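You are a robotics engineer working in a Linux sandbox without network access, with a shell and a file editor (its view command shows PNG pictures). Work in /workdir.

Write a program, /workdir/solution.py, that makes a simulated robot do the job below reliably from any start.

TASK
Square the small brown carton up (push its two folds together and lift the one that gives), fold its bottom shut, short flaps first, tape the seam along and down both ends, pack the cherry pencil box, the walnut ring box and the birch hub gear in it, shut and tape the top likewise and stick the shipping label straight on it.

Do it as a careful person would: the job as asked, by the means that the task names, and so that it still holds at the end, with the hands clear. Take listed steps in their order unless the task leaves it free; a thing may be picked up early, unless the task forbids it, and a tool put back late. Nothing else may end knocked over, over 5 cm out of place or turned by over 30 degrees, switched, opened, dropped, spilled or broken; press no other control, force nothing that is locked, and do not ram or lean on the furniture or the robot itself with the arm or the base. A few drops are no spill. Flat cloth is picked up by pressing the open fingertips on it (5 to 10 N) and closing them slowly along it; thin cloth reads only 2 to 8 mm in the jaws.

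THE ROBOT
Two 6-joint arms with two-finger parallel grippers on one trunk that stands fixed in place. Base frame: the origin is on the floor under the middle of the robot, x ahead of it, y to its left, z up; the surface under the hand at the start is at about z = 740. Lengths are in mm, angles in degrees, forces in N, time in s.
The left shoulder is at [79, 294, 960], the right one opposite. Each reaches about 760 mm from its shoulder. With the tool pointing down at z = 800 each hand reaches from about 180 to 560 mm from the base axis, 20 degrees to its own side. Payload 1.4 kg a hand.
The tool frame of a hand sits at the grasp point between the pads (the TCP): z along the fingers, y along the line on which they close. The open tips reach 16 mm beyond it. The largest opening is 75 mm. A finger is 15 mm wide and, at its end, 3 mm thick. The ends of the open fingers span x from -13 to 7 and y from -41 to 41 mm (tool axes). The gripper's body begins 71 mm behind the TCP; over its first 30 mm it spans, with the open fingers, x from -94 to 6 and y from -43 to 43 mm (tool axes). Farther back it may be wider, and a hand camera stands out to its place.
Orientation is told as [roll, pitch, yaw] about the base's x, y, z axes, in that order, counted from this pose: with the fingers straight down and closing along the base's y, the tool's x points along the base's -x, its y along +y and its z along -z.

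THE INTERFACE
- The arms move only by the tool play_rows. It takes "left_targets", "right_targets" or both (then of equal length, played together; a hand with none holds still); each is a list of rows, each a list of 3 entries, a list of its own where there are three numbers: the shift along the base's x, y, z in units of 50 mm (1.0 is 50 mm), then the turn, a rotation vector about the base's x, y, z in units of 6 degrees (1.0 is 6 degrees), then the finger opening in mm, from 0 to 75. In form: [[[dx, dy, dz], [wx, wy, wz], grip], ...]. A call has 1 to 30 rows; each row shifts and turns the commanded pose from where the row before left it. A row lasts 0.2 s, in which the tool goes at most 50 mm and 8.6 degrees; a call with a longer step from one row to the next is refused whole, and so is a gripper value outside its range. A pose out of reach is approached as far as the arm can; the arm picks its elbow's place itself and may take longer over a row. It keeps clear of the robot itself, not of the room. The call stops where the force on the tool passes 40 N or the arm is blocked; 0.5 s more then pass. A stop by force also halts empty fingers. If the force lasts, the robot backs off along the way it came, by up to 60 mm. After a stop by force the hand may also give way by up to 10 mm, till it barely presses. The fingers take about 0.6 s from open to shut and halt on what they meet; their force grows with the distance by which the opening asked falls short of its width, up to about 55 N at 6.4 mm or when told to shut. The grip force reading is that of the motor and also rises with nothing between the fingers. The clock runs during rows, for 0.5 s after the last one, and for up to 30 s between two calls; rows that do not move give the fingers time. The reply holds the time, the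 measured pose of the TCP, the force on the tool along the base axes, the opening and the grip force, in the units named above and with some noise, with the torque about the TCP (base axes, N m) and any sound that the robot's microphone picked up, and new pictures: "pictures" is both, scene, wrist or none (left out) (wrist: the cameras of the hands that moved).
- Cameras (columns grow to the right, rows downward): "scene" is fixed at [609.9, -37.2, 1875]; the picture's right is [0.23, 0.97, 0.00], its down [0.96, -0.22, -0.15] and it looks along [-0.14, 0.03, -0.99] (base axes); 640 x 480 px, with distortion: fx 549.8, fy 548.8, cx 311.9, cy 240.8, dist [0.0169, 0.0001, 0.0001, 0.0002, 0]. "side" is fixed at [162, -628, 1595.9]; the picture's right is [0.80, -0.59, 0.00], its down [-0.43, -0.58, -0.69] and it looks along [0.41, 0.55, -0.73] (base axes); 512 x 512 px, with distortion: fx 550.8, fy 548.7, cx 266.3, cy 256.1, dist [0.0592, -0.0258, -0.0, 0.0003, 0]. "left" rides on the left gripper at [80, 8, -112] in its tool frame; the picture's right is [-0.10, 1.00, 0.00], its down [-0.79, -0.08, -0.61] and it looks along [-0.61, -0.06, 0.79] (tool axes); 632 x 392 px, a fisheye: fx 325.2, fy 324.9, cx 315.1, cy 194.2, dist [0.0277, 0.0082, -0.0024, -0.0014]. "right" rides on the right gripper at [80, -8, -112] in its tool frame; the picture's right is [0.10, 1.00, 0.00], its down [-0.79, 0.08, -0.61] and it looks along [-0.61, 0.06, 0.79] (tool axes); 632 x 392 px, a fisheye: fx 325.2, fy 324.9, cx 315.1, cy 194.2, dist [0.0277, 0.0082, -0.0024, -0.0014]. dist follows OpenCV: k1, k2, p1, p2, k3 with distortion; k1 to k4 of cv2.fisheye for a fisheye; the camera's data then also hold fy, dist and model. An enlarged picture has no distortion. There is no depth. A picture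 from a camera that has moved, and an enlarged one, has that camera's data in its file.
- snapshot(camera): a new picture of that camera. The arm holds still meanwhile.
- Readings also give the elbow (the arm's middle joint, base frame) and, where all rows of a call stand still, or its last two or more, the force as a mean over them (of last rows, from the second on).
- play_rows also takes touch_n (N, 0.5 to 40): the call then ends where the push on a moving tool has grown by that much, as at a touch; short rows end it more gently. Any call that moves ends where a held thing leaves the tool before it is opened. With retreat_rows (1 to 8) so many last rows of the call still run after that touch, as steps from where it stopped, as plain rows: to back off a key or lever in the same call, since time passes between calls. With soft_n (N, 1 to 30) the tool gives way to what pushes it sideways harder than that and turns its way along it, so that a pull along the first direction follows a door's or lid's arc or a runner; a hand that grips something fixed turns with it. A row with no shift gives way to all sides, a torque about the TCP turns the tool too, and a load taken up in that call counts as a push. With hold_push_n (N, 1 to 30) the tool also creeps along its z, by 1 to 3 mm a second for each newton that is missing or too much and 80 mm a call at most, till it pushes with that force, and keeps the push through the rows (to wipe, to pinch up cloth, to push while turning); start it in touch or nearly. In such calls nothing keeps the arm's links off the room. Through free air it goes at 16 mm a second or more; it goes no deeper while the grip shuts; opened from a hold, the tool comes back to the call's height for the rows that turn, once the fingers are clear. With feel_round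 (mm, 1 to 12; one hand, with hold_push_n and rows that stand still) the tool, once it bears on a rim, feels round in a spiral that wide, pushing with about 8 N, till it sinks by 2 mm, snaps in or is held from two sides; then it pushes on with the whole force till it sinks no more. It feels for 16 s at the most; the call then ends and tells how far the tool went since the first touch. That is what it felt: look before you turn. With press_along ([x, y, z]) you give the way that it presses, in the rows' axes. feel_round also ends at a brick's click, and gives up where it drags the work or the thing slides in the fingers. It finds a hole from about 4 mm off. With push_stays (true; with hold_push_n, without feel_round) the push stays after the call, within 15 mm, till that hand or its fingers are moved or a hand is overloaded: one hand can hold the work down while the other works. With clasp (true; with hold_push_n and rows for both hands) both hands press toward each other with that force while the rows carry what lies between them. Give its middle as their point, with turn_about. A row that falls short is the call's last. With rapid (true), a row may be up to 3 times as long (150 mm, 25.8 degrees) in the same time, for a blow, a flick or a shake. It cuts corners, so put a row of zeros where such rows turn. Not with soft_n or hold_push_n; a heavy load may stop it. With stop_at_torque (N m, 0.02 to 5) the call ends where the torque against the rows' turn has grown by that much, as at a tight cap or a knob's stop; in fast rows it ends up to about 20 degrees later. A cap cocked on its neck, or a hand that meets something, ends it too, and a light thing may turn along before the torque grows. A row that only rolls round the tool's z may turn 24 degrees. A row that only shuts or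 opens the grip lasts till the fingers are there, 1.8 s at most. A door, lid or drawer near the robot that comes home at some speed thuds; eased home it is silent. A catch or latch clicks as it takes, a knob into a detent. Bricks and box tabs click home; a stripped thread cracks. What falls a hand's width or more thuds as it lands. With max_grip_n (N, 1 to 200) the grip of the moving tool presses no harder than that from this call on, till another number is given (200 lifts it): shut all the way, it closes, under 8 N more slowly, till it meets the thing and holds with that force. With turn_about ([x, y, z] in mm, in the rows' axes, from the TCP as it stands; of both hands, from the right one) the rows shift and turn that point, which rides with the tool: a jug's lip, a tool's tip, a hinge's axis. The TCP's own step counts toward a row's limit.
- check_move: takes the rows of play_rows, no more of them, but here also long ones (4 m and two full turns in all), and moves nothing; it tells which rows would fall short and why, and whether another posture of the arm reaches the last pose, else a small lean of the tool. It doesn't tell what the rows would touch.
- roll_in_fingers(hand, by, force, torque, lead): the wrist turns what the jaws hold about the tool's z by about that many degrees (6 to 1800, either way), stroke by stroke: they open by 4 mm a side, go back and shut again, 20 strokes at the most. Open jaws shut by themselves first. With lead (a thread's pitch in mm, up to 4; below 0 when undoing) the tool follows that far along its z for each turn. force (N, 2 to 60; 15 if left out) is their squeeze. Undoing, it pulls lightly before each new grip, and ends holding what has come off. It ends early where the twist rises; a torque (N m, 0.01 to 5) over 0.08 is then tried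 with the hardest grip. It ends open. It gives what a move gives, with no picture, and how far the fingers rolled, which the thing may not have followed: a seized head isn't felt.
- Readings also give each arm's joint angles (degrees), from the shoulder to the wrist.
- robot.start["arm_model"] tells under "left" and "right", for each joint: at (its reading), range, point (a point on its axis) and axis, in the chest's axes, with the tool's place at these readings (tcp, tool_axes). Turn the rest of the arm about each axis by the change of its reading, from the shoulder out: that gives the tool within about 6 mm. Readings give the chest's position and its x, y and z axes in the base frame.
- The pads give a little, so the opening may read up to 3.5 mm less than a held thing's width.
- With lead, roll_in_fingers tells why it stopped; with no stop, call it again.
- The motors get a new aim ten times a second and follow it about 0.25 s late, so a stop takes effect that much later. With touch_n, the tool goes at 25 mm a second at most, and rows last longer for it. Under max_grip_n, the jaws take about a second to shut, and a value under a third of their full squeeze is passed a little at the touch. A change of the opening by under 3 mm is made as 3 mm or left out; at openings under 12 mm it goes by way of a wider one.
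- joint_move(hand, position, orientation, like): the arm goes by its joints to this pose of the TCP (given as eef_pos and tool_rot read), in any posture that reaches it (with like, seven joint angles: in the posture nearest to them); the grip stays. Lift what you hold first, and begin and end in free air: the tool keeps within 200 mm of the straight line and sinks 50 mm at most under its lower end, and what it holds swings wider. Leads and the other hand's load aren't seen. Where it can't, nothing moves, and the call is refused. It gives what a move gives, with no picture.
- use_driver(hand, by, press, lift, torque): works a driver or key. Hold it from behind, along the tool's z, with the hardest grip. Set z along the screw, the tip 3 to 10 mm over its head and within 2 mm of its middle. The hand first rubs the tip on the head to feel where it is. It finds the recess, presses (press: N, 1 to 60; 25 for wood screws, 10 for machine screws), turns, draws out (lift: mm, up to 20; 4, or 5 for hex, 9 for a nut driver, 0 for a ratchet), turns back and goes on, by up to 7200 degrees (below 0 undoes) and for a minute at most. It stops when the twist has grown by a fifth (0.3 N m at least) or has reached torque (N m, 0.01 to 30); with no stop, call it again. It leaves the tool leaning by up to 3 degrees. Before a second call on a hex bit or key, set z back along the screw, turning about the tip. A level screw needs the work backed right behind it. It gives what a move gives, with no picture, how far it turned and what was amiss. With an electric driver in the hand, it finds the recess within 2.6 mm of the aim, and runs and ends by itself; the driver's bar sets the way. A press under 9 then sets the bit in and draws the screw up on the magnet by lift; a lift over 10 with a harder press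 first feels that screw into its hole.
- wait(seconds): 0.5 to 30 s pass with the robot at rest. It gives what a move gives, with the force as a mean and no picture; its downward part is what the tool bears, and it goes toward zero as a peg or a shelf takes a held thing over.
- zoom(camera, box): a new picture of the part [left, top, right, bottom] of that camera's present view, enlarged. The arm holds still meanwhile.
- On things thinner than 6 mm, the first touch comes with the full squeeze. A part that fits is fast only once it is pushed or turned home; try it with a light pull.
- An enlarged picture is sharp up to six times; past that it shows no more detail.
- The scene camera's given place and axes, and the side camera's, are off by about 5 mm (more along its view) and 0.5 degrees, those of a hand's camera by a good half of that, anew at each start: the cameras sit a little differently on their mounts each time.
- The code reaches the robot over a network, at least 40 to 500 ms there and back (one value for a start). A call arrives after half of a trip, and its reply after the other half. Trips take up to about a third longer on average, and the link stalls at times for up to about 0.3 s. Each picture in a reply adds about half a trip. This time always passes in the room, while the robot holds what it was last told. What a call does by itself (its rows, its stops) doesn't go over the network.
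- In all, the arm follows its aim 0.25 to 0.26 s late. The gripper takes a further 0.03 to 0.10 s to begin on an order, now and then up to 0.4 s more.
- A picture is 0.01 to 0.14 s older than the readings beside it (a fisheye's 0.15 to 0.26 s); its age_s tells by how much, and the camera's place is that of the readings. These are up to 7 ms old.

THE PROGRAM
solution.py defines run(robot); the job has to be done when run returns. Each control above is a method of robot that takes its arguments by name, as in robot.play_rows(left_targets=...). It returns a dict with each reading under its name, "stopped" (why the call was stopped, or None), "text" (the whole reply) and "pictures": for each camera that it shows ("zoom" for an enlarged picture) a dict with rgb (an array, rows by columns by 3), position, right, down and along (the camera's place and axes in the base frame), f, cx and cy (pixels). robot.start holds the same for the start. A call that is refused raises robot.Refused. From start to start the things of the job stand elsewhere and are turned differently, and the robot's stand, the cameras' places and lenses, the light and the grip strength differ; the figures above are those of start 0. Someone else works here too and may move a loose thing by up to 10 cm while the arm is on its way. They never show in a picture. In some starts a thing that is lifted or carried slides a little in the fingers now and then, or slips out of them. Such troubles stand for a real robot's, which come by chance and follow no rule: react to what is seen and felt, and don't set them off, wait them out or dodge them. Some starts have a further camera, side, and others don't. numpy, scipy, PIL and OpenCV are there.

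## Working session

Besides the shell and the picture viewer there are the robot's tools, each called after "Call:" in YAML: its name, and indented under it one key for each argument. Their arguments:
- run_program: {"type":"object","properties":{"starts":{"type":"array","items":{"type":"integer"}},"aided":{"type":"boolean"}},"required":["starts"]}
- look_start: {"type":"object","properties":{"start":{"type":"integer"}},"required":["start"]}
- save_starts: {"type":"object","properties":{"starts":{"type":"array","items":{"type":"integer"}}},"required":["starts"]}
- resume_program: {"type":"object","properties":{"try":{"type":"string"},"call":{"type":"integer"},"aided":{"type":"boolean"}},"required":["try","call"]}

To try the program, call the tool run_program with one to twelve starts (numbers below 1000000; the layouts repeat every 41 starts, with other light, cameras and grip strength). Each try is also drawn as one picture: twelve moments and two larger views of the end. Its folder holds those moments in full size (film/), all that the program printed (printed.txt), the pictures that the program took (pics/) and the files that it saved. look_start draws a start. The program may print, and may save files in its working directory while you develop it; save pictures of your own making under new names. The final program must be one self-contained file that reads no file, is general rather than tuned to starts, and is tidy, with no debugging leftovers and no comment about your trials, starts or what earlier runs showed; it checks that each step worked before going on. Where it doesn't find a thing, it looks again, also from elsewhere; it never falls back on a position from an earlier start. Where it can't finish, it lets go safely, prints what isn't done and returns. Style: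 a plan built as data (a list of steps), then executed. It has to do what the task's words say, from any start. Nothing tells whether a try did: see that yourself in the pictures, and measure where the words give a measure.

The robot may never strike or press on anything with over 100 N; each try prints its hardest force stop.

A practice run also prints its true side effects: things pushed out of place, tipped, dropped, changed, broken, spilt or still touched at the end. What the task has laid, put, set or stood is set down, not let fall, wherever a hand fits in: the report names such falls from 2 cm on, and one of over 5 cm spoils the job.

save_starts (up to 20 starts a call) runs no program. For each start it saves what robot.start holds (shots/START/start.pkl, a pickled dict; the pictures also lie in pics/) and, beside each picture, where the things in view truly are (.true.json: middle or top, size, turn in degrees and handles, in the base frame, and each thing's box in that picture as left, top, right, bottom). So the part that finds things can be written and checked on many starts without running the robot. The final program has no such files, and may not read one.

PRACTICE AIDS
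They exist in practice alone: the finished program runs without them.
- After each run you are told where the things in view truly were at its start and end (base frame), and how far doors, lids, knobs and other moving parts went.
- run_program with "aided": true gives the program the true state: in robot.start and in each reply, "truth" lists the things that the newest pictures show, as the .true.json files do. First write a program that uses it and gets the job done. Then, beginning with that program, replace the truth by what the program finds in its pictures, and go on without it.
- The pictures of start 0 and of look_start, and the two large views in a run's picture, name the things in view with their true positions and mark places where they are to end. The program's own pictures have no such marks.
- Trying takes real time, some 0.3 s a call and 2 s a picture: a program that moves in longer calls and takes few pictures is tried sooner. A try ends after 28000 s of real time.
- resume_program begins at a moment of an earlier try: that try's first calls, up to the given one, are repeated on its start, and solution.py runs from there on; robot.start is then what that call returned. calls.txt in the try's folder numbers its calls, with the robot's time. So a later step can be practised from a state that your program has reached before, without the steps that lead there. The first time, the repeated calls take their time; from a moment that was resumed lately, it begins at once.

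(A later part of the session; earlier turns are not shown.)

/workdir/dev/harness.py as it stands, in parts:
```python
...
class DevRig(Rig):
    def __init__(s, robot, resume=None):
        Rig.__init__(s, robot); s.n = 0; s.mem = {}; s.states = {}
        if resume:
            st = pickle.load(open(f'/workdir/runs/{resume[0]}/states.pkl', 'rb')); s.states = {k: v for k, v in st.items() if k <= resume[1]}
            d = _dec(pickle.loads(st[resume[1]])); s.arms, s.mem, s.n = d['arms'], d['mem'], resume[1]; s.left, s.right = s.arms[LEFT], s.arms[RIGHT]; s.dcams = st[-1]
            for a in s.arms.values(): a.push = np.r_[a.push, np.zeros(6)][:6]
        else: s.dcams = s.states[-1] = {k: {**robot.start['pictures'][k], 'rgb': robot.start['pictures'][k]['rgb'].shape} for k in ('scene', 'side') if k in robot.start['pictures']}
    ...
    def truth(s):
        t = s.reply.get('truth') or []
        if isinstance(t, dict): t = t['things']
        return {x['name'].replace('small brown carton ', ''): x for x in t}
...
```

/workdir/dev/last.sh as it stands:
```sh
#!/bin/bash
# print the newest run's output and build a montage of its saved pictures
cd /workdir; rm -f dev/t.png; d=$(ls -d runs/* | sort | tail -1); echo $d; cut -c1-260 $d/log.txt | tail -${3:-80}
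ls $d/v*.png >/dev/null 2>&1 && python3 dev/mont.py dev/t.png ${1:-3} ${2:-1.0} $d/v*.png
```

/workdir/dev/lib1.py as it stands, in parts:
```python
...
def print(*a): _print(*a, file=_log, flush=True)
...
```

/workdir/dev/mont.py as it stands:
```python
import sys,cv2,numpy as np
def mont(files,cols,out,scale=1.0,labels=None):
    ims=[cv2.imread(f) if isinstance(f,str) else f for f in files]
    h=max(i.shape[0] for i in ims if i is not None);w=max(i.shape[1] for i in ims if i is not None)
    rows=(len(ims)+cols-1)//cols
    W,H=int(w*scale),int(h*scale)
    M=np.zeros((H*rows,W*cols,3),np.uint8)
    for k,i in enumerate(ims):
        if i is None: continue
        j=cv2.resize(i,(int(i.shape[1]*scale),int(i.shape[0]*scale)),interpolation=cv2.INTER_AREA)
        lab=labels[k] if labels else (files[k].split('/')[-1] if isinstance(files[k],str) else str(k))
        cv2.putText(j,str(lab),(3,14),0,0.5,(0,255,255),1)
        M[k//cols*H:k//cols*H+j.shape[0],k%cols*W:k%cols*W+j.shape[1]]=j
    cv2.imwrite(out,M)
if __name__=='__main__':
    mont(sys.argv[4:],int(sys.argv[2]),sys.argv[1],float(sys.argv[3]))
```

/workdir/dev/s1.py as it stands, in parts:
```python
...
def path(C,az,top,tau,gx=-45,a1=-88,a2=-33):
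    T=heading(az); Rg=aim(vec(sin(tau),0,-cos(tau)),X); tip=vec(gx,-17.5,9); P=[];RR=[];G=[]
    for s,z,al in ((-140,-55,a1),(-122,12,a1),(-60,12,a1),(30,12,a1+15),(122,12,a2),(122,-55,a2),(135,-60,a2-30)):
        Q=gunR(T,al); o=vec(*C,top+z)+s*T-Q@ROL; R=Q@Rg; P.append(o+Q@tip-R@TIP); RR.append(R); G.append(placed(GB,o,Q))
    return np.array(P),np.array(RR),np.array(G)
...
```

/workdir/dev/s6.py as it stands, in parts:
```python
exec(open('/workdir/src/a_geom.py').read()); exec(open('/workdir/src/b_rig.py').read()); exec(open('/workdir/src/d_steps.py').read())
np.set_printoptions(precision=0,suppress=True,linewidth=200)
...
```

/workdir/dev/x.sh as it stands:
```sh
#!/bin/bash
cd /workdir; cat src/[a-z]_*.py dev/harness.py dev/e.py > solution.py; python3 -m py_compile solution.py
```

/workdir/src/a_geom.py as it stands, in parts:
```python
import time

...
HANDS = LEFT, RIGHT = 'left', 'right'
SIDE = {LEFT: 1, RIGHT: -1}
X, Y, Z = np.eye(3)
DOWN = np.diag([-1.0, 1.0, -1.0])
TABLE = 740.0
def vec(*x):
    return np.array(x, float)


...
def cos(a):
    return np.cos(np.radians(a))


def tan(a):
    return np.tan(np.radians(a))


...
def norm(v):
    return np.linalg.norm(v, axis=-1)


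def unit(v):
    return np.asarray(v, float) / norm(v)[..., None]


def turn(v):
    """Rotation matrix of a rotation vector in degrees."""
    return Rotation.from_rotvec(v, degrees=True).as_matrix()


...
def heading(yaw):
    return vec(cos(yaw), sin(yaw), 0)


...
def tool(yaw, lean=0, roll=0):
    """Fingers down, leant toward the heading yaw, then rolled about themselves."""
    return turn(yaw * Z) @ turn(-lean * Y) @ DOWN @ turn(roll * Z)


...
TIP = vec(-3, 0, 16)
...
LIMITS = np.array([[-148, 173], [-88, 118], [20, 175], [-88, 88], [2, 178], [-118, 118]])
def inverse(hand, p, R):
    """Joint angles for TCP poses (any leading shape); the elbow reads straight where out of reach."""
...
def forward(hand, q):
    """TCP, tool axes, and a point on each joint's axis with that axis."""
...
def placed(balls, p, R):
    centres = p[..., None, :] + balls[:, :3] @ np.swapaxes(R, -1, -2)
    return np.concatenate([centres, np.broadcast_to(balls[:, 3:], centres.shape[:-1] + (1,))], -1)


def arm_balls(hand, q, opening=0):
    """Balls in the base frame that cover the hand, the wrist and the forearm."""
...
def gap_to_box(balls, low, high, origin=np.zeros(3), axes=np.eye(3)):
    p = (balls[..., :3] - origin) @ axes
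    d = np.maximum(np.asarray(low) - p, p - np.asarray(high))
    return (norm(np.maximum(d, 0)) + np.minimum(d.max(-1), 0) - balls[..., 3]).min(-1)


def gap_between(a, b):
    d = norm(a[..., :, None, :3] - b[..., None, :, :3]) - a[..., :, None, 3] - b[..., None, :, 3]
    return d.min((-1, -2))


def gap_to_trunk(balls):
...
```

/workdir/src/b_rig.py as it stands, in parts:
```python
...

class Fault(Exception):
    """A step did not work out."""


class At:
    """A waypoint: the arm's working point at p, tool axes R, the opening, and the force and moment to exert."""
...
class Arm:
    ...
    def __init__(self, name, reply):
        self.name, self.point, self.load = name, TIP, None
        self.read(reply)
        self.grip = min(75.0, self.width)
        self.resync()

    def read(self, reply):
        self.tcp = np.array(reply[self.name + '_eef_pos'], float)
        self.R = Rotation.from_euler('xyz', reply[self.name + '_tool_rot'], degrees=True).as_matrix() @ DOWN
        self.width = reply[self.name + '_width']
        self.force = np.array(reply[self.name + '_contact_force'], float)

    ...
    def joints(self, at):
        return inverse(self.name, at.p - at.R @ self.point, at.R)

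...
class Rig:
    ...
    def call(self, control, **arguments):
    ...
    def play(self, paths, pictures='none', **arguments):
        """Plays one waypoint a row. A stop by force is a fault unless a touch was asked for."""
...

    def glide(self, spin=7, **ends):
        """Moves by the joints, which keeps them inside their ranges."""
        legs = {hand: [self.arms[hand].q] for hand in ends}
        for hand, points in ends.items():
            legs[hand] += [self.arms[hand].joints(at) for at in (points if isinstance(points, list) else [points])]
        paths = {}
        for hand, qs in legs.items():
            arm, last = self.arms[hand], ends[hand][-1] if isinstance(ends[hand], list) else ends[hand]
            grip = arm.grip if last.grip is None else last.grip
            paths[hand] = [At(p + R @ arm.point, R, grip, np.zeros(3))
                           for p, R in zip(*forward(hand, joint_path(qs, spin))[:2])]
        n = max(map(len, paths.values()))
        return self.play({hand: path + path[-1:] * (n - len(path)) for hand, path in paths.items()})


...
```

Call:
resume_program:
  try: "040_start22"
  call: 73
  aided: true

```text
start 22: the program ran to its end; ended at 152 s after 15 calls; force stops 0; side effects: order carton back bottom is still touched; order carton front bottom is still touched; picture: runs/044_start22/film.png
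truly, at the start (base frame, mm): small brown carton middle [445.0, 52.0, 742.0], turned -90.0 degrees; cherry pencil box middle [417.0, 385.0, 757.0], turned -13.0 degrees; small brown carton inside top [400.0, 52.0, 818.0], turned -90.0 degrees; walnut ring box middle [461.0, 268.0, 760.0], turned 17.0 degrees; birch hub gear middle [591.0, 228.0, 754.0], turned -50.0 degrees; shipping label middle [590.0, -333.0, 815.0], turned -90.0 degrees; small brown carton back bottom flap middle [356.0, -98.0, 751.0], turned to 0.0 degrees (shut 90.0, open 0.0); small brown carton right bottom flap middle [360.0, -133.0, 744.0], turned to -0.0 degrees (shut 90.0, open 0.0); small brown carton front bottom flap middle [356.0, 52.0, 742.0], turned to 0.0 degrees (shut 90.0, open 0.0); small brown carton back wall middle [445.0, -98.0, 751.0], turned to 178.0 degrees (shut 90.0, open 0.0); small brown carton left bottom flap middle [360.0, 87.0, 748.0], turned to 0.0 degrees (shut 90.0, open 0.0); small brown carton right wall middle [445.0, -133.0, 744.0], turned to 2.0 degrees (shut 90.0, open 0.0); small brown carton left wall middle [445.0, 87.0, 748.0], turned to 2.0 degrees (shut 90.0, open 0.0); small brown carton back top flap middle [534.0, -98.0, 751.0], turned to 0.0 degrees (shut 90.0, open 0.0); small brown carton right top flap middle [530.0, -133.0, 744.0], turned to -0.0 degrees (shut 90.0, open 0.0); small brown carton front top flap middle [534.0, 52.0, 742.0], turned to 0.0 degrees (shut 90.0, open 0.0)
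truly, at the end (base frame, mm): small brown carton middle [374.0, 24.0, 866.0], turned -62.0 degrees; cherry pencil box middle [417.0, 385.0, 757.0], turned -13.0 degrees; small brown carton inside top [442.0, 60.0, 910.0], turned -62.0 degrees; walnut ring box middle [461.0, 268.0, 760.0], turned 17.0 degrees; birch hub gear middle [591.0, 228.0, 754.0], turned -50.0 degrees; shipping label middle [590.0, -333.0, 815.0], turned -90.0 degrees; small brown carton front bottom flap middle [391.0, 33.0, 949.0], turned to 31.8 degrees (shut 90.0, open 0.0); small brown carton left bottom flap middle [407.0, 126.0, 915.0], turned to 87.1 degrees (shut 90.0, open 0.0); small brown carton left wall middle [389.0, 160.0, 866.0], turned to 90.5 degrees (shut 90.0, open 0.0); small brown carton back bottom flap middle [485.0, 85.0, 944.0], turned to 44.5 degrees (shut 90.0, open 0.0); small brown carton right bottom flap middle [475.0, -5.0, 915.0], turned to 85.8 degrees (shut 90.0, open 0.0); small brown carton back wall middle [509.0, 98.0, 866.0], turned to 89.5 degrees (shut 90.0, open 0.0); small brown carton right wall middle [494.0, -38.0, 866.0], turned to 90.5 degrees (shut 90.0, open 0.0); small brown carton front top flap middle [369.0, 21.0, 777.0], turned to -9.2 degrees (shut 90.0, open 0.0); small brown carton left top flap middle [389.0, 160.0, 781.0], turned to -1.2 degrees (shut 90.0, open 0.0); small brown carton back top flap middle [505.0, 96.0, 778.0], turned to 6.9 degrees (shut 90.0, open 0.0)
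truly, parts that move: small brown carton back bottom flap turns from 90 (shut) to 0 (open) degrees: 0 at the start, -10.6 to 44.5 on the way, 44.5 at the end; small brown carton right bottom flap turns from 90 (shut) to 0 (open) degrees: -0 at the start, -0 to 97 on the way, 85.8 at the end; small brown carton front bottom flap turns from 90 (shut) to 0 (open) degrees: 0 at the start, -1.4 to 31.8 on the way, 31.8 at the end; small brown carton back wall turns from 90 (shut) to 0 (open) degrees: 178 at the start, 87.6 to 178 on the way, 89.5 at the end; small brown carton left bottom flap turns from 90 (shut) to 0 (open) degrees: 0 at the start, 0 to 87.6 on the way, 87.1 at the end; small brown carton right wall turns from 90 (shut) to 0 (open) degrees: 2 at the start, 2 to 92.4 on the way, 90.5 at the end; small brown carton left wall turns from 90 (shut) to 0 (open) degrees: 2 at the start, 2 to 92.4 on the way, 90.5 at the end; small brown carton back top flap turns from 90 (shut) to 0 (open) degrees: 0 at the start, -1.1 to 6.9 on the way, 6.9 at the end
```

```bash
cd /workdir; dev/last.sh 3 0.7
```

```text
runs/044_start22
[77] pinch t=134.1
    l p=[452.1 154.5 966.6] e=[ 2.6 -0.1  2.3] er=[0.  0.  0.3] F=[1.4 2.5 1.5] w=2.8 q=[  3   9 111  25  37 -43]
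    C [341.0, 12.0, 866.0] yaw -67.0 tilt 90 bbf=-11 fbf=-1 lbf=87 rbf=96 btf=-1 ftf=2 rtf=1 bw=88 lw=92 rw=92
[79] 44 t=137.8
    l p=[419.7 135.1 971.7] e=[ 4.6 -4.2 20.7] er=[-1.2 -3.2 -1.1] F=[-1.2  2.5  4.5] w=2.8 q=[ 18 -14 153 -26  66 -58]
    r p=[427.   -8.1 916.7] e=[ 2.9 -3.4 -0.5] er=[-0.3 -0.6 -0.1] F=[6.  3.  3.5] w=0.0 q=[ 31  32  77  58  57 -84]
    C [343.0, 13.0, 866.0] yaw -69.0 tilt 90 bbf=42 fbf=-1 lbf=88 rbf=97 ftf=-0 ltf=-1 rtf=1 bw=89 lw=91 rw=91
[84] 45 t=148.6
    l p=[422.5 134.2 969.3] e=[ 7.3 -5.2 18.3] er=[-0.8 -4.2 -1.1] F=[1.2 0.3 5.7] w=2.8 q=[ 18 -14 153 -26  66 -58]
    r p=[370.4  25.5 961.3] e=[-8.8 -7.  -7.7] er=[-1.8  2.1  0.5] F=[-8.1 -5.   3.4] w=0.0 q=[34 18 94 34 64 26]
    C [352.0, 13.0, 867.0] yaw -67.0 tilt 90 bbf=44 fbf=26 lbf=87 rbf=85 btf=5 ftf=-1 ltf=-1 bw=89 lw=91 rw=91
[85] 45s t=None
    l p=[422.5 134.2 969.3] e=[ 7.3 -5.2 18.3] er=[-0.8 -4.2 -1.1] F=[1.2 0.3 5.7] w=2.8 q=[ 18 -14 153 -26  66 -58]
    r p=[370.4  25.5 961.3] e=[-8.8 -7.  -7.7] er=[-1.8  2.1  0.5] F=[-8.1 -5.   3.4] w=0.0 q=[34 18 94 34 64 26]
    C [352.0, 13.0, 867.0] yaw -67.0 tilt 90 bbf=44 fbf=26 lbf=87 rbf=86 btf=5 ftf=-1 ltf=-1 bw=89 lw=91 rw=91
[87] 92 t=151.8
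    l p=[433.  151.7 969.3] e=[17.8 12.3 18.3] er=[ 0.1 -4.8  3.7] F=[3.  2.2 2.8] w=2.8 q=[ 18 -14 153 -26  66 -58]
    r p=[373.8  37.1 926.2] e=[-27.6  -5.4   5.1] er=[-0.6  5.1  2.6] F=[-5.  -6.9 20.1] w=0.0 q=[ 34  22 101  18  66  28]
    C [374.0, 24.0, 866.0] yaw -62.0 tilt 90 bbf=44 fbf=32 lbf=87 rbf=86 btf=7 ftf=-9 ltf=-1 bw=90 lw=90 rw=90
```

View /workdir/dev/t.png

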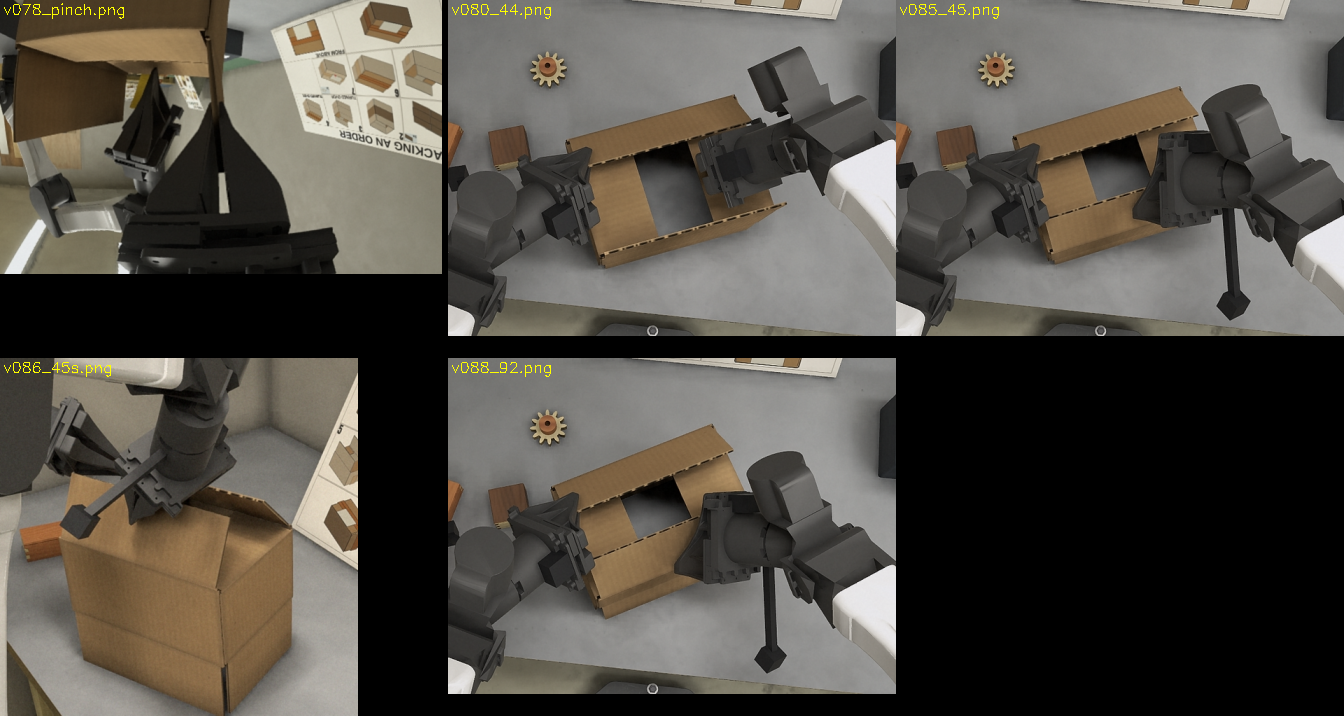

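```bash
cd /workdir
ls shots/22 shots/22/pics; cat shots/22/pics/*left.true.json | head -c 1800; echo; cat shots/22/pics/*left.json | head -c 900; echo; python3 - <<'EOF'
import pickle
d=pickle.load(open('/workdir/runs/043_start22/v095_l.pkl','rb')); print(d['cam']); t=d['truth']; print(type(t)); print(t if isinstance(t,dict) else t[:3])
EOF
cat dev/rect.py; grep -n "def project" -A22 dev/lib1.py
```

```text
shots/22:
pics
start.pkl

shots/22/pics:
000_left.json
000_left.png
000_left.true.json
000_right.json
000_right.png
000_right.true.json
000_scene.json
000_scene.png
000_scene.true.json
000_side.json
000_side.png
000_side.true.json
{"time_s": 0.0, "things": [{"name": "small brown carton", "centre": [445.0, 52.0, 742.0], "size": [220.0, 101.0, 4.0], "yaw": -90.0, "tilt": 0, "foot_top_z": [740.0, 743.0], "box": [68, 171, 155, 221]}, {"name": "cherry pencil box", "centre": [417.0, 385.0, 757.0], "size": [150.0, 48.0, 34.0], "yaw": -13.0, "tilt": 0, "foot_top_z": [740.0, 774.0], "box": [245, 130, 291, 235]}, {"name": "small brown carton inside", "top": [400.0, 52.0, 818.0], "size": [208.0, 138.0], "yaw": -90.0}, {"name": "walnut ring box", "centre": [461.0, 268.0, 760.0], "size": [52.0, 52.0, 40.0], "yaw": 17.0, "tilt": 0, "foot_top_z": [740.0, 780.0], "box": [173, 191, 194, 212]}, {"name": "birch hub gear", "centre": [591.0, 228.0, 754.0], "size": [55.0, 55.0, 28.0], "yaw": -50.0, "tilt": 0, "foot_top_z": [740.0, 768.0]}, {"name": "shipping label", "centre": [590.0, -333.0, 815.0], "size": [76.0, 114.0, 0.0], "yaw": -90.0, "tilt": 0, "foot_top_z": [814.0, 816.0], "box": [-11, 244, 28, 279]}, {"name": "small brown carton back bottom flap", "centre": [356.0, -98.0, 751.0], "handles": [[326.0, -133.0, 751.0]], "moves": "turns", "axis": [0.0, -1.0, 0.0], "pivot": [394.0, -98.0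, 751.0], "now": 0.0, "shut_open": [90.0, 0.0], "box": [-9, 140, 70, 183]}, {"name": "small brown carton right bottom flap", "centre": [360.0, -133.0, 744.0], "handles": [[330.0, -109.0, 744.0]], "moves": "turns", "axis": [0.0, 1.0, -0.03], "pivot": [398.0, -133.0, 744.0], "now": -0.0, "shut_open": [90.0, 0.0]}, {"name": "small brown carton front bottom flap", "centre": [356.0, 52.0, 742.0], "handles": [[326.0, 88.0, 742.0]], "moves": "turns", "axis": [0.0, 1.0, 0.0], "pivot": [394.0, 52.0, 742.0], "now": 0.0, "shut_open": [90.0, 0.0], "box": [32, 128, 135, 178]}, {"name": "small brown carton back wall", "centre": [445.0, -98.0, 751
{"position": [148.6, 504.1, 1126.7], "right": [0.0856, 0.9962, 0.0167], "down": [0.7916, -0.0782, 0.606], "along": [0.605, -0.0387, -0.7953], "f": 325.2, "cx": 315.1, "cy": 194.2, "fy": 324.9, "dist": [0.0277, 0.0082, -0.0024, -0.0014], "model": "fisheye", "age_s": 0.194}
{'position': array([367.1, 232.6, 974.8]), 'right': array([0.5264, 0.2563, 0.8107]), 'down': array([-0.7205, -0.3718,  0.5853]), 'along': array([ 0.4514, -0.8922, -0.011 ]), 'f': 325.2, 'cx': 315.1, 'cy': 194.2, 'fy': 324.9, 'dist': array([ 0.0277,  0.0082, -0.0024, -0.0014]), 'model': 'fisheye', 'age_s': 0.205}
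<class 'list'>
[{'name': 'small brown carton', 'centre': [363.0, 22.0, 866.0], 'size': [220.0, 101.0, 4.0], 'yaw': -63.0, 'tilt': 90, 'foot_top_z': [816.0, 917.0]}, {'name': 'cherry pencil box', 'centre': [417.0, 385.0, 757.0], 'size': [150.0, 48.0, 34.0], 'yaw': -13.0, 'tilt': 0, 'foot_top_z': [740.0, 774.0]}, {'name': 'small brown carton inside', 'top': [431.0, 56.0, 911.0], 'size': [208.0, 138.0], 'yaw': -63.0}]
import sys; sys.path.insert(0,'/workdir/dev')
from L import *
def loadcam(png):
    import os
    if os.path.exists(png[:-4]+'.pkl'): c=pickle.load(open(png[:-4]+'.pkl','rb'))['cam']
    else: c=json.load(open(png[:-4]+'.json'))
    c={k:(np.array(v) if isinstance(v,list) else v) for k,v in c.items()}
    c['rgb']=cv2.imread(png)[:,:,::-1].copy(); return c
def rect(c,O,ex,ey,xr,yr,s=3,grid=20):
    xs=np.arange(xr[0],xr[1],1/s); ys=np.arange(yr[1],yr[0],-1/s)
    P=O+xs[None,:,None]*ex+ys[:,None,None]*ey
    u=project(c,P).astype(np.float32)
    im=cv2.remap(c['rgb'],u[...,0],u[...,1],cv2.INTER_CUBIC)[:,:,::-1].copy()
    if grid:
        o=im.copy()
        for x in range(int(np.ceil(xr[0]/grid))*grid,int(xr[1]),grid):
            cv2.line(o,(int((x-xr[0])*s),0),(int((x-xr[0])*s),im.shape[0]),(255,255,0),1); cv2.putText(im,str(x),(int((x-xr[0])*s)+2,12),0,0.35,(0,255,255),1)
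        for y in range(int(np.ceil(yr[0]/grid))*grid,int(yr[1]),grid):
            cv2.line(o,(0,int((yr[1]-y)*s)),(im.shape[1],int((yr[1]-y)*s)),(255,255,0),1); cv2.putText(im,str(y),(2,int((yr[1]-y)*s)-2),0,0.35,(0,255,255),1)
        im=cv2.addWeighted(im,0.75,o,0.25,0)
    return im
176:def project(c, P):
177-    d = P - c['position']; x, y, z = d @ c['right'], d @ c['down'], d @ c['along']
178-    if c.get('model') == 'fisheye':
179-        r = np.hypot(x, y) + 1e-9; t = np.arctan2(r, z); k = c['dist']
180-        s = t * (1 + k[0] * t**2 + k[1] * t**4 + k[2] * t**6 + k[3] * t**8) / r; a, b = x * s, y * s
181-    else:
182-        a, b = x / z, y / z
183-        if 'dist' in c:
184-            k1, k2, p1, p2, k3 = c['dist']; r2 = a * a + b * b; s = 1 + k1 * r2 + k2 * r2**2 + k3 * r2**3
185-            a, b = a * s + 2 * p1 * a * b + p2 * (r2 + 2 * a * a), b * s + p1 * (r2 + 2 * b * b) + 2 * p2 * a * b
186-    return np.stack([c['cx'] + c['f'] * a, c['cy'] + c.get('fy', c['f']) * b], -1)
```

```bash
cd /workdir; python3 - <<'EOF'
import cv2,numpy as np
ims=[]
for k in range(40):
    im=cv2.imread(f'shots/{k}/pics/000_scene.png'); im=cv2.resize(im,(256,192),interpolation=cv2.INTER_AREA); cv2.putText(im,str(k),(3,14),0,0.5,(0,255,255),1); ims.append(im)
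cv2.imwrite('dev/m0.png',np.vstack([np.hstack(ims[i:i+7]+[ims[0]*0]*(7-len(ims[i:i+7]))) for i in range(0,40,7)]))
EOF
```

```text
(no output)
```

View /workdir/dev/m0.png

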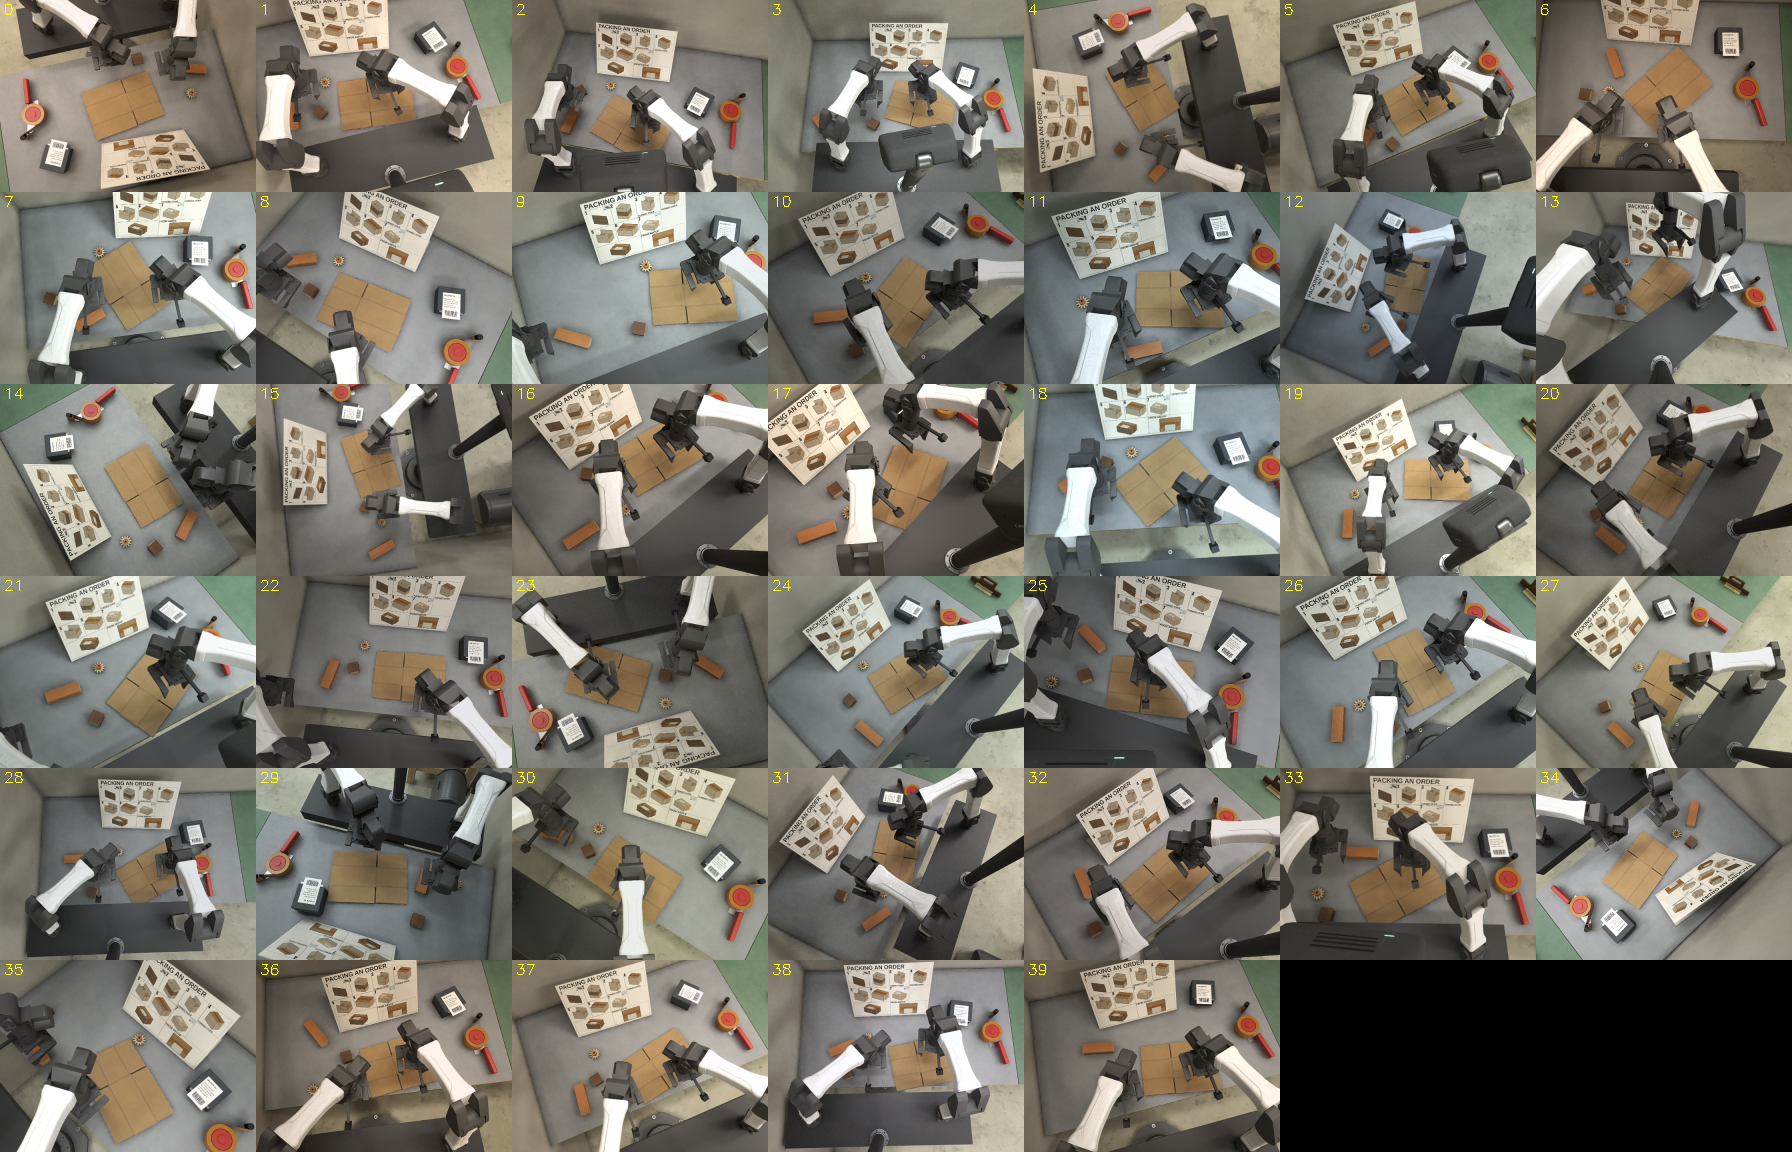

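```bash
cd /workdir; cat > src/a_solid.py <<'EOF'


class Block:
    """A cuboid: its middle, its size and its axes."""

    def __init__(self, c, size, axes=np.eye(3)):
        self.c, self.half, self.axes = np.asarray(c, float), np.asarray(size, float) / 2, axes

    def points(self, local):
        """Base-frame points from coordinates that run from -1 to 1."""
        return self.c + (local * self.half) @ self.axes.T

    def gap(self, balls):
        return gap_to_box(balls, -self.half, self.half, self.c, self.axes)

    def depth(self, eye, rays):
        """How far along each ray the block begins; infinite where the ray misses it."""
        with np.errstate(divide='ignore', invalid='ignore'):
            ends = (np.array([-self.half, self.half])[:, None] - (eye - self.c) @ self.axes) / (rays @ self.axes)
        near, far = ends.min(0).max(-1), ends.max(0).min(-1)
        return np.where((near < far) & (far > 0), near, np.inf)


def lying(x, y, yaw, size, foot=TABLE):
    return Block((x, y, foot + size[2] / 2), size, turn(yaw * Z))
EOF
cat > src/c_view.py <<'EOF'


# ----------------------------------------------------------------------------- pictures

class View:
    """A picture and its camera."""

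    def __init__(self, picture):
        self.rgb = np.asarray(picture['rgb'], np.float32)
        self.eye = np.array(picture['position'], float)
        self.axes = np.c_[picture['right'], picture['down'], picture['along']]
        self.f, self.centre = vec(picture['f'], picture.get('fy', picture['f'])), vec(picture['cx'], picture['cy'])
        self.fisheye = picture.get('model') == 'fisheye'
        self.dist = np.array(picture.get('dist', np.zeros(5)), float)
        self.size = vec(*self.rgb.shape[1::-1])
        self.hidden = np.zeros((0, 4))

    def moved(self, shift, spin):
        view = copy.copy(self)
        view.eye, view.axes = self.eye + shift, turn(spin) @ self.axes
        return view

    def bend(self, r):
        k = self.dist
        if self.fisheye:
            r = np.arctan(r)
            return r * (1 + r ** 2 * (k[0] + r ** 2 * (k[1] + r ** 2 * (k[2] + r ** 2 * k[3]))))
        return r * (1 + r ** 2 * k[0] + np.minimum(r, 1) ** 4 * k[1])

    def project(self, points):
        p = (points - self.eye) @ self.axes
        flat = p[..., :2] / np.maximum(p[..., 2:], 1e-3)
        r = norm(flat)[..., None] + 1e-9
        return self.centre + self.f * flat * self.bend(r) / r

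    def rays(self, pixels):
        bent = (pixels - self.centre) / self.f
        table = tan(np.linspace(0, 80, 400))
        r = norm(bent)[..., None] + 1e-9
        flat = bent * np.interp(r, self.bend(table), table) / r
        return unit(np.concatenate([flat, np.ones_like(r)], -1)) @ self.axes.T

    def on_level(self, pixels, z):
        rays = self.rays(pixels)
        return self.eye + rays * (z - self.eye[2]) / rays[..., 2:]

    def shows(self, points, border=3):
        """Whether the points lie in the picture, with no part of the robot before them."""
        pixels = self.project(points)
        inside = ((pixels > border) & (pixels < self.size - border)).all(-1)
        rays, balls = unit(points - self.eye), self.hidden[:, :3] - self.eye
        along = rays @ balls.T
        covers = (norm(balls) ** 2 - along ** 2 < self.hidden[:, 3] ** 2) & (along > self.hidden[:, 3])
        return inside & ~(covers & (along < norm(points - self.eye)[..., None])).any(-1)


def sample(image, pixels):
    flat = pixels.reshape(-1, 2)
    values = ndimage.map_coordinates(image, flat.T[::-1], order=1, mode='nearest')
    return values.reshape(pixels.shape[:-1])


def warmth(rgb):
    """How brown each pixel is: about 0 for the grey table and the robot, 1 for card and wood."""
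    rgb = cv2.GaussianBlur(rgb, (0, 0), 0.7)
    tint = (rgb[..., 0] - rgb[..., 2]) / (rgb.sum(-1) + 25)
    grey = np.percentile(tint[rgb.sum(-1) > 120], 15)
    return np.clip((tint - grey - 0.03) / 0.16, 0, 1)


def outline(view, blocks, others=(), step=7):
    """Points on the blocks' outline against the background: block, local place, pixel, outward direction."""
    which, local, pixels, outward = [], [], [], []
    for i, block in enumerate(blocks):
        eye = (view.eye - block.c) @ block.axes / block.half
        for k, a, b in itertools.product(range(3), (-1, 1), (-1, 1)):
            if (a * eye[k - 1] > 1) == (b * eye[k - 2] > 1):
                continue
            n = int(min(2 * block.half[k] * view.f[0] / norm(view.eye - block.c) / step, 30))
            if n == 0:
                continue
            edge = np.roll(np.c_[np.linspace(-1, 1, n + 2)[1:-1], np.full(n, b), np.full(n, a)], k, 1)
            px = view.project(block.points(edge))
            across = unit(view.project(block.points(edge) + block.axes[:, k]) - px + 1e-12) @ [[0, 1], [-1, 0]]
            inner = view.project(block.points(edge * np.roll([1, 0.99, 0.99], k)))
            across *= np.sign(((px - inner) * across).sum(-1, keepdims=True))
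            which, local, pixels, outward = which + [i] * n, local + [edge], pixels + [px], outward + [across]
    which, local, pixels, outward = np.array(which), np.vstack(local), np.vstack(pixels), np.vstack(outward)
    free = view.shows(located(blocks, which, local))
    for reach in (1.5, 4):
        rays = view.rays(pixels + reach * outward)
        for block in (*blocks, *others):
            free &= np.isinf(block.depth(view.eye, rays))
    return which[free], local[free], pixels[free], outward[free]


def located(blocks, which, local):
    c, half, axes = (np.array([getattr(b, name) for b in blocks])[which] for name in ('c', 'half', 'axes'))
    return c + (axes @ (local * half)[..., None])[..., 0]


def edges_near(image, pixels, outward, reach):
    """For each point, how far outward the image steps down most, and by how much."""
    steps = np.arange(-reach - 3, reach + 3.1, 0.5)
    profile = sample(image, pixels[:, None] + steps[:, None] * outward[:, None])
    drop = ndimage.correlate1d(profile, np.r_[1, 2, 3, 3, 3, 2, 0, -2, -3, -3, -3, -2, -1] / 14, mode='nearest')
    best = np.clip((drop * (1 - 0.4 * (steps / (reach + 3)) ** 2)).argmax(1), 1, len(steps) - 2)
    before, peak, after = (drop[np.arange(len(best)), best + k] for k in (-1, 0, 1))
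    return steps[best] + 0.5 * np.clip((after - before) / (4 * peak - 2 * before - 2 * after + 1e-6), -1, 1), peak


def fit(scene, guess, spread, reaches=(14, 9, 5, 3, 2)):
    """Moves a model's outlines onto the edges in pictures.

    scene(x) gives a list of (view, image, blocks, other blocks); x is expected within spread of guess.
    Returns x, its covariance and the share of the outline that lies on an edge."""
    guess, spread = np.array(guess, float), np.array(spread, float)
    x = guess.copy()
    for reach in reaches:
        marks = [outline(view, blocks, others) for view, _, blocks, others in scene(x)]
        found = [edges_near(image, m[2], m[3], reach) for (_, image, _, _), m in zip(scene(x), marks)]
        offset, strength = (np.concatenate(f) for f in zip(*found))

        def moved(y):
            return np.concatenate([((view.project(located(blocks, *m[:2])) - m[2]) * m[3]).sum(-1)
                                   for (view, _, blocks, _), m in zip(scene(y), marks)])

        J = np.stack([moved(x + 0.01 * d) / 0.01 for d in np.diag(spread)], -1)
        step = np.zeros(len(x))
        for scale in np.geomspace(reach, max(0.7, reach / 5), 6):
            weight = np.clip(2.5 * strength - 0.4, 0, 1) / (1 + ((J @ step - offset) / scale) ** 2) ** 2 / 6
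            H = J.T @ (weight[:, None] * J) + np.eye(len(x))
            step = np.linalg.solve(H, J.T @ (weight * offset) - (x - guess) / spread)
        x = x + step * spread
    on_edge = (strength > 0.25) & (np.abs(J @ step - offset) < 1.8)
    return x, np.linalg.inv(H) * np.outer(spread, spread), on_edge.sum() / max(len(on_edge), 12)
EOF
sed -i 's/^import time$/import copy\nimport itertools\nimport time/' src/a_geom.py
python3 - <<'EOF'
s=open('/workdir/src/b_rig.py').read()
old=s[s.index('    def glide('):]
new='''    def glide(self, spin=8, **corners):
        """Moves by the joints, through the given joint angles."""
        paths = {}
        for hand, (qs, grip) in corners.items():
            arm = self.arms[hand]
            paths[hand] = [At(p + R @ arm.point, R, grip, np.zeros(3))
                           for p, R in zip(*forward(hand, joint_path([arm.q, *qs], spin))[:2])]
        n = max(map(len, paths.values()))
        return self.play({hand: path + path[-1:] * (n - len(path)) for hand, path in paths.items()})

    def gap(self, hand, q, opening, blocks):
        """How far the arm, and what it carries, is from everything else at these joint angles."""
        arm = self.arms[hand]
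        balls = arm_balls(hand, q, opening)
        if arm.cargo is not None:
            balls = np.concatenate([balls, placed(arm.cargo, *forward(hand, q)[:2])], -2)
        gaps = [(balls[..., 2] - balls[..., 3]).min(-1) - TABLE, gap_to_trunk(balls),
                gap_between(balls, self.arms[OTHER[hand]].balls())] + [block.gap(balls) for block in blocks]
        return np.min(gaps, 0)

    def route(self, hand, end, opening, blocks, margin=30):
        """Joint angles to pass through, so as to reach the end with room to spare."""
        start = self.arms[hand].q
        ends = self.gap(hand, np.array([start, end]), opening, blocks)
        random = np.random.default_rng(0)
        routes = [[start, end]]
        for wide in np.linspace(0.15, 1, 400):
            hub = (start + end) / 2 + wide * (random.normal(size=6) * (25, 20, 25, 30, 25, 30) + (-10, -25, -20, 15, 0, 0))
            a, b = random.uniform(0.4, 1, 2)
            vias = [q + t * (hub - (start + end) / 2) + t * random.uniform() * ((start + end) / 2 - q)
                    for q, t in ((start, a), (end, b))]
            routes.append([start, *np.clip(vias, LIMITS[:, 0] + 8, LIMITS[:, 1] - 8), end])
        best, spare = None, -np.inf
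        for route in sorted(routes, key=lambda r: np.abs(np.diff(r, axis=0) * RATES).max(1).sum()):
            q = joint_path(route, 5)
            need = np.minimum(margin, np.minimum(ends[0] + 0.5 * np.abs((q - start) * RATES).max(1),
                                                 ends[1] + 0.5 * np.abs((q - end) * RATES).max(1)) - 3)
            left = (self.gap(hand, q, opening, blocks) - need).min()
            if left > spare:
                best, spare = route[1:], left
            if left >= 0:
                break
        if spare < -margin / 2:
            raise Fault(f'the {hand} arm finds no free way')
        return best

    def travel(self, hand, to, blocks=(), spin=8):
        """Through free air to a waypoint, or to joint angles."""
        arm = self.arms[hand]
        end, grip = (arm.joints(to), arm.grip if to.grip is None else to.grip) if isinstance(to, At) else (to, arm.grip)
        return self.glide(spin, **{hand: (self.route(hand, end, max(grip, arm.grip), blocks), grip)})


def joint_path(corners, step):
    return np.vstack([np.linspace(a, b, int(np.abs((b - a) * RATES).max() / step) + 2)[1:]
                      for a, b in zip(corners, corners[1:])])
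'''
s=s.replace(old,new).replace("self.name, self.point, self.load = name, TIP, None","self.name, self.point, self.load, self.cargo = name, TIP, None, None")
s=s.replace("\n\nclass Fault","RATES = vec(1.6, 1.3, 1.0, 0.9, 0.9, 0.6)           # how much of the tool's speed each joint takes up\n\n\nclass Fault",1)
open('/workdir/src/b_rig.py','w').write(s)
s=open('/workdir/src/a_geom.py').read().replace("SIDE = {LEFT: 1, RIGHT: -1}","SIDE = {LEFT: 1, RIGHT: -1}\nOTHER = {LEFT: RIGHT, RIGHT: LEFT}"); open('/workdir/src/a_geom.py','w').write(s)
s=open('/workdir/dev/harness.py').read().replace("a.push = np.r_[a.push, np.zeros(6)][:6]","a.push = np.r_[a.push, np.zeros(6)][:6]; a.cargo = getattr(a, 'cargo', None)"); open('/workdir/dev/harness.py','w').write(s)
EOF
sed -n 1,12p src/b_rig.py
cat > dev/e.py <<'EOF'
def exp(robot):
    b = DevRig(robot); T=b.truth(); 
    if 'DRY' in globals(): C=vec(445,0,740)
    else:
        x=T['small brown carton']; C=np.array(x['centre'])+75*heading(x['yaw'])
    PARK={h:inverse(h,vec(300,450*SIDE[h],1060),tool(35*SIDE[h],25)) for h in HANDS}
    blocks=[Block((750,0,900),(400,1200,700)),Block((400,0,770),(700,1400,110)),Block((400,800,900),(900,400,700))]
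    rs=np.random.default_rng(int(C[0])); data=[]
    for h in HANDS: b.travel(h,PARK[h])
    b.call('snapshot',camera='scene'); data.append(('scene',b.reply['pictures']['scene'],b.truth()))
    for h in HANDS:
        q=rs.uniform(LIMITS[:,0]+8,LIMITS[:,1]-8,(400000,6)); q[:,0]=rs.uniform(-10,65,len(q)); q[:,1]=rs.uniform(-20,65,len(q))
        p,R,_,_=forward(h,q); eye=p+R@vec(80,8*SIDE[h],-112); al=R@vec(-.61,0,.79); d=C-eye
        ok=((unit(d)*al).sum(-1)>cos(14))&(norm(d)>260)&(norm(d)<520)&(d[:,2]<-0.55*norm(d))&(R[:,2,2]<0.1); q=q[ok]; q=q[b.gap(h,q,75,blocks)>25][:400]
        pick=[0]
        for k in range(15): pick.append(np.min([norm(q-q[i]) for i in pick],0).argmax())
        q=list(q[pick]); 
        while q:
            e=q.pop(int(np.argmin([norm(x-b.arms[h].q) for x in q])))
            try: b.travel(h,e,blocks)
            except Fault as f: print(f); continue
            if 'DRY' in globals(): continue
            r=b.reply; pic=b.call('snapshot',camera=h)['pictures'][h]; a=b.arms[h]
            data.append((h,pic,dict(q=r[h+'_joint angles'],tcp=a.tcp,R=a.R,goal=e,lag=a.lag)))
        b.travel(h,PARK[h],blocks)
    pickle.dump(data,open('cal.pkl','wb'))
EOF
dev/x.sh; time python3 dev/dry.py
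```

```text
# ----------------------------------------------------------------------------- motion

STICTION = vec(0.37, 1.5, 0.95, 1.1, 0.95, 0.7)     # degrees by which a joint trails its command
SAG = vec(0, 0, -0.4, 0, 0, 0)
STIFFNESS = vec(80, 80, 80, 10, 10, 10)             # N m per radian
RATES = vec(1.6, 1.3, 1.0, 0.9, 0.9, 0.6)           # how much of the tool's speed each joint takes up


class Fault(Exception):
    """A step did not work out."""


line 9: l n=4 lee=9(J4) trunk=124 table=265 dq=11 | arms=354
line 9: r n=15 lee=8(J4) trunk=124 table=248 dq=5 | arms=377Traceback (most recent call last):
  File "/workdir/dev/dry.py", line 18, in <module>
    G['exp'](Fake())
    ~~~~~~~~^^^^^^^^
  File "solution.py", line 677, in exp
    b.call('snapshot',camera='scene'); data.append(('scene',b.reply['pictures']['scene'],b.truth()))
    ~~~~~~^^^^^^^^^^^^^^^^^^^^^^^^^^^
  File "solution.py", line 631, in call
    r = Rig.call(s, control, **a); s.n += 1
  File "solution.py", line 286, in call
    self.reply = getattr(self.robot, control)(**arguments)
                 ~~~~~~~^^^^^^^^^^^^^^^^^^^^^
AttributeError: 'Fake' object has no attribute 'snapshot'

real	0m0.733s
user	0m0.706s
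sys	0m0.062s
```

```bash
cd /workdir; sed -i "s/^    b.call('snapshot',camera='scene'); data.append/    if 'DRY' not in globals(): b.call('snapshot',camera='scene'); data.append/" dev/e.py; dev/x.sh; time python3 dev/dry.py | cut -c1-100 | awk 'NR%3==0'
```

```text
line 20: l n=9 lee=20(J4) trunk=84 table=186 dq=5 | arms=495
line 20: l n=6 lee=14(J6) trunk=150 table=159 dq=8 | arms=239
line 20: l n=7 lee=12(J6) trunk=111 table=127 dq=8 | arms=511
line 20: l n=9 lee=23(J4) trunk=104 table=171 dq=6 | arms=331
line 20: l n=6 lee=8(J6) trunk=105 table=226 dq=8 | arms=493
line 20: l n=17 lee=8(J6) trunk=65 table=129 dq=8 | arms=192
line 20: r n=7 lee=16(J4) trunk=145 table=113 dq=9 | arms=462
line 20: r n=6 lee=24(J6) trunk=110 table=167 dq=10 | arms=312
line 20: r n=6 lee=9(J6) trunk=35 table=138 dq=10 | arms=290
line 20: r n=8 lee=21(J6) trunk=46 table=202 dq=10 | arms=494
line 20: r n=17 lee=10(J4) trunk=162 table=136 dq=13 | arms=188
line 25: r n=21 lee=19(J4) trunk=71 table=159 dq=5 | arms=383
real	0m2.699s
user	0m2.400s
sys	0m0.491s
```

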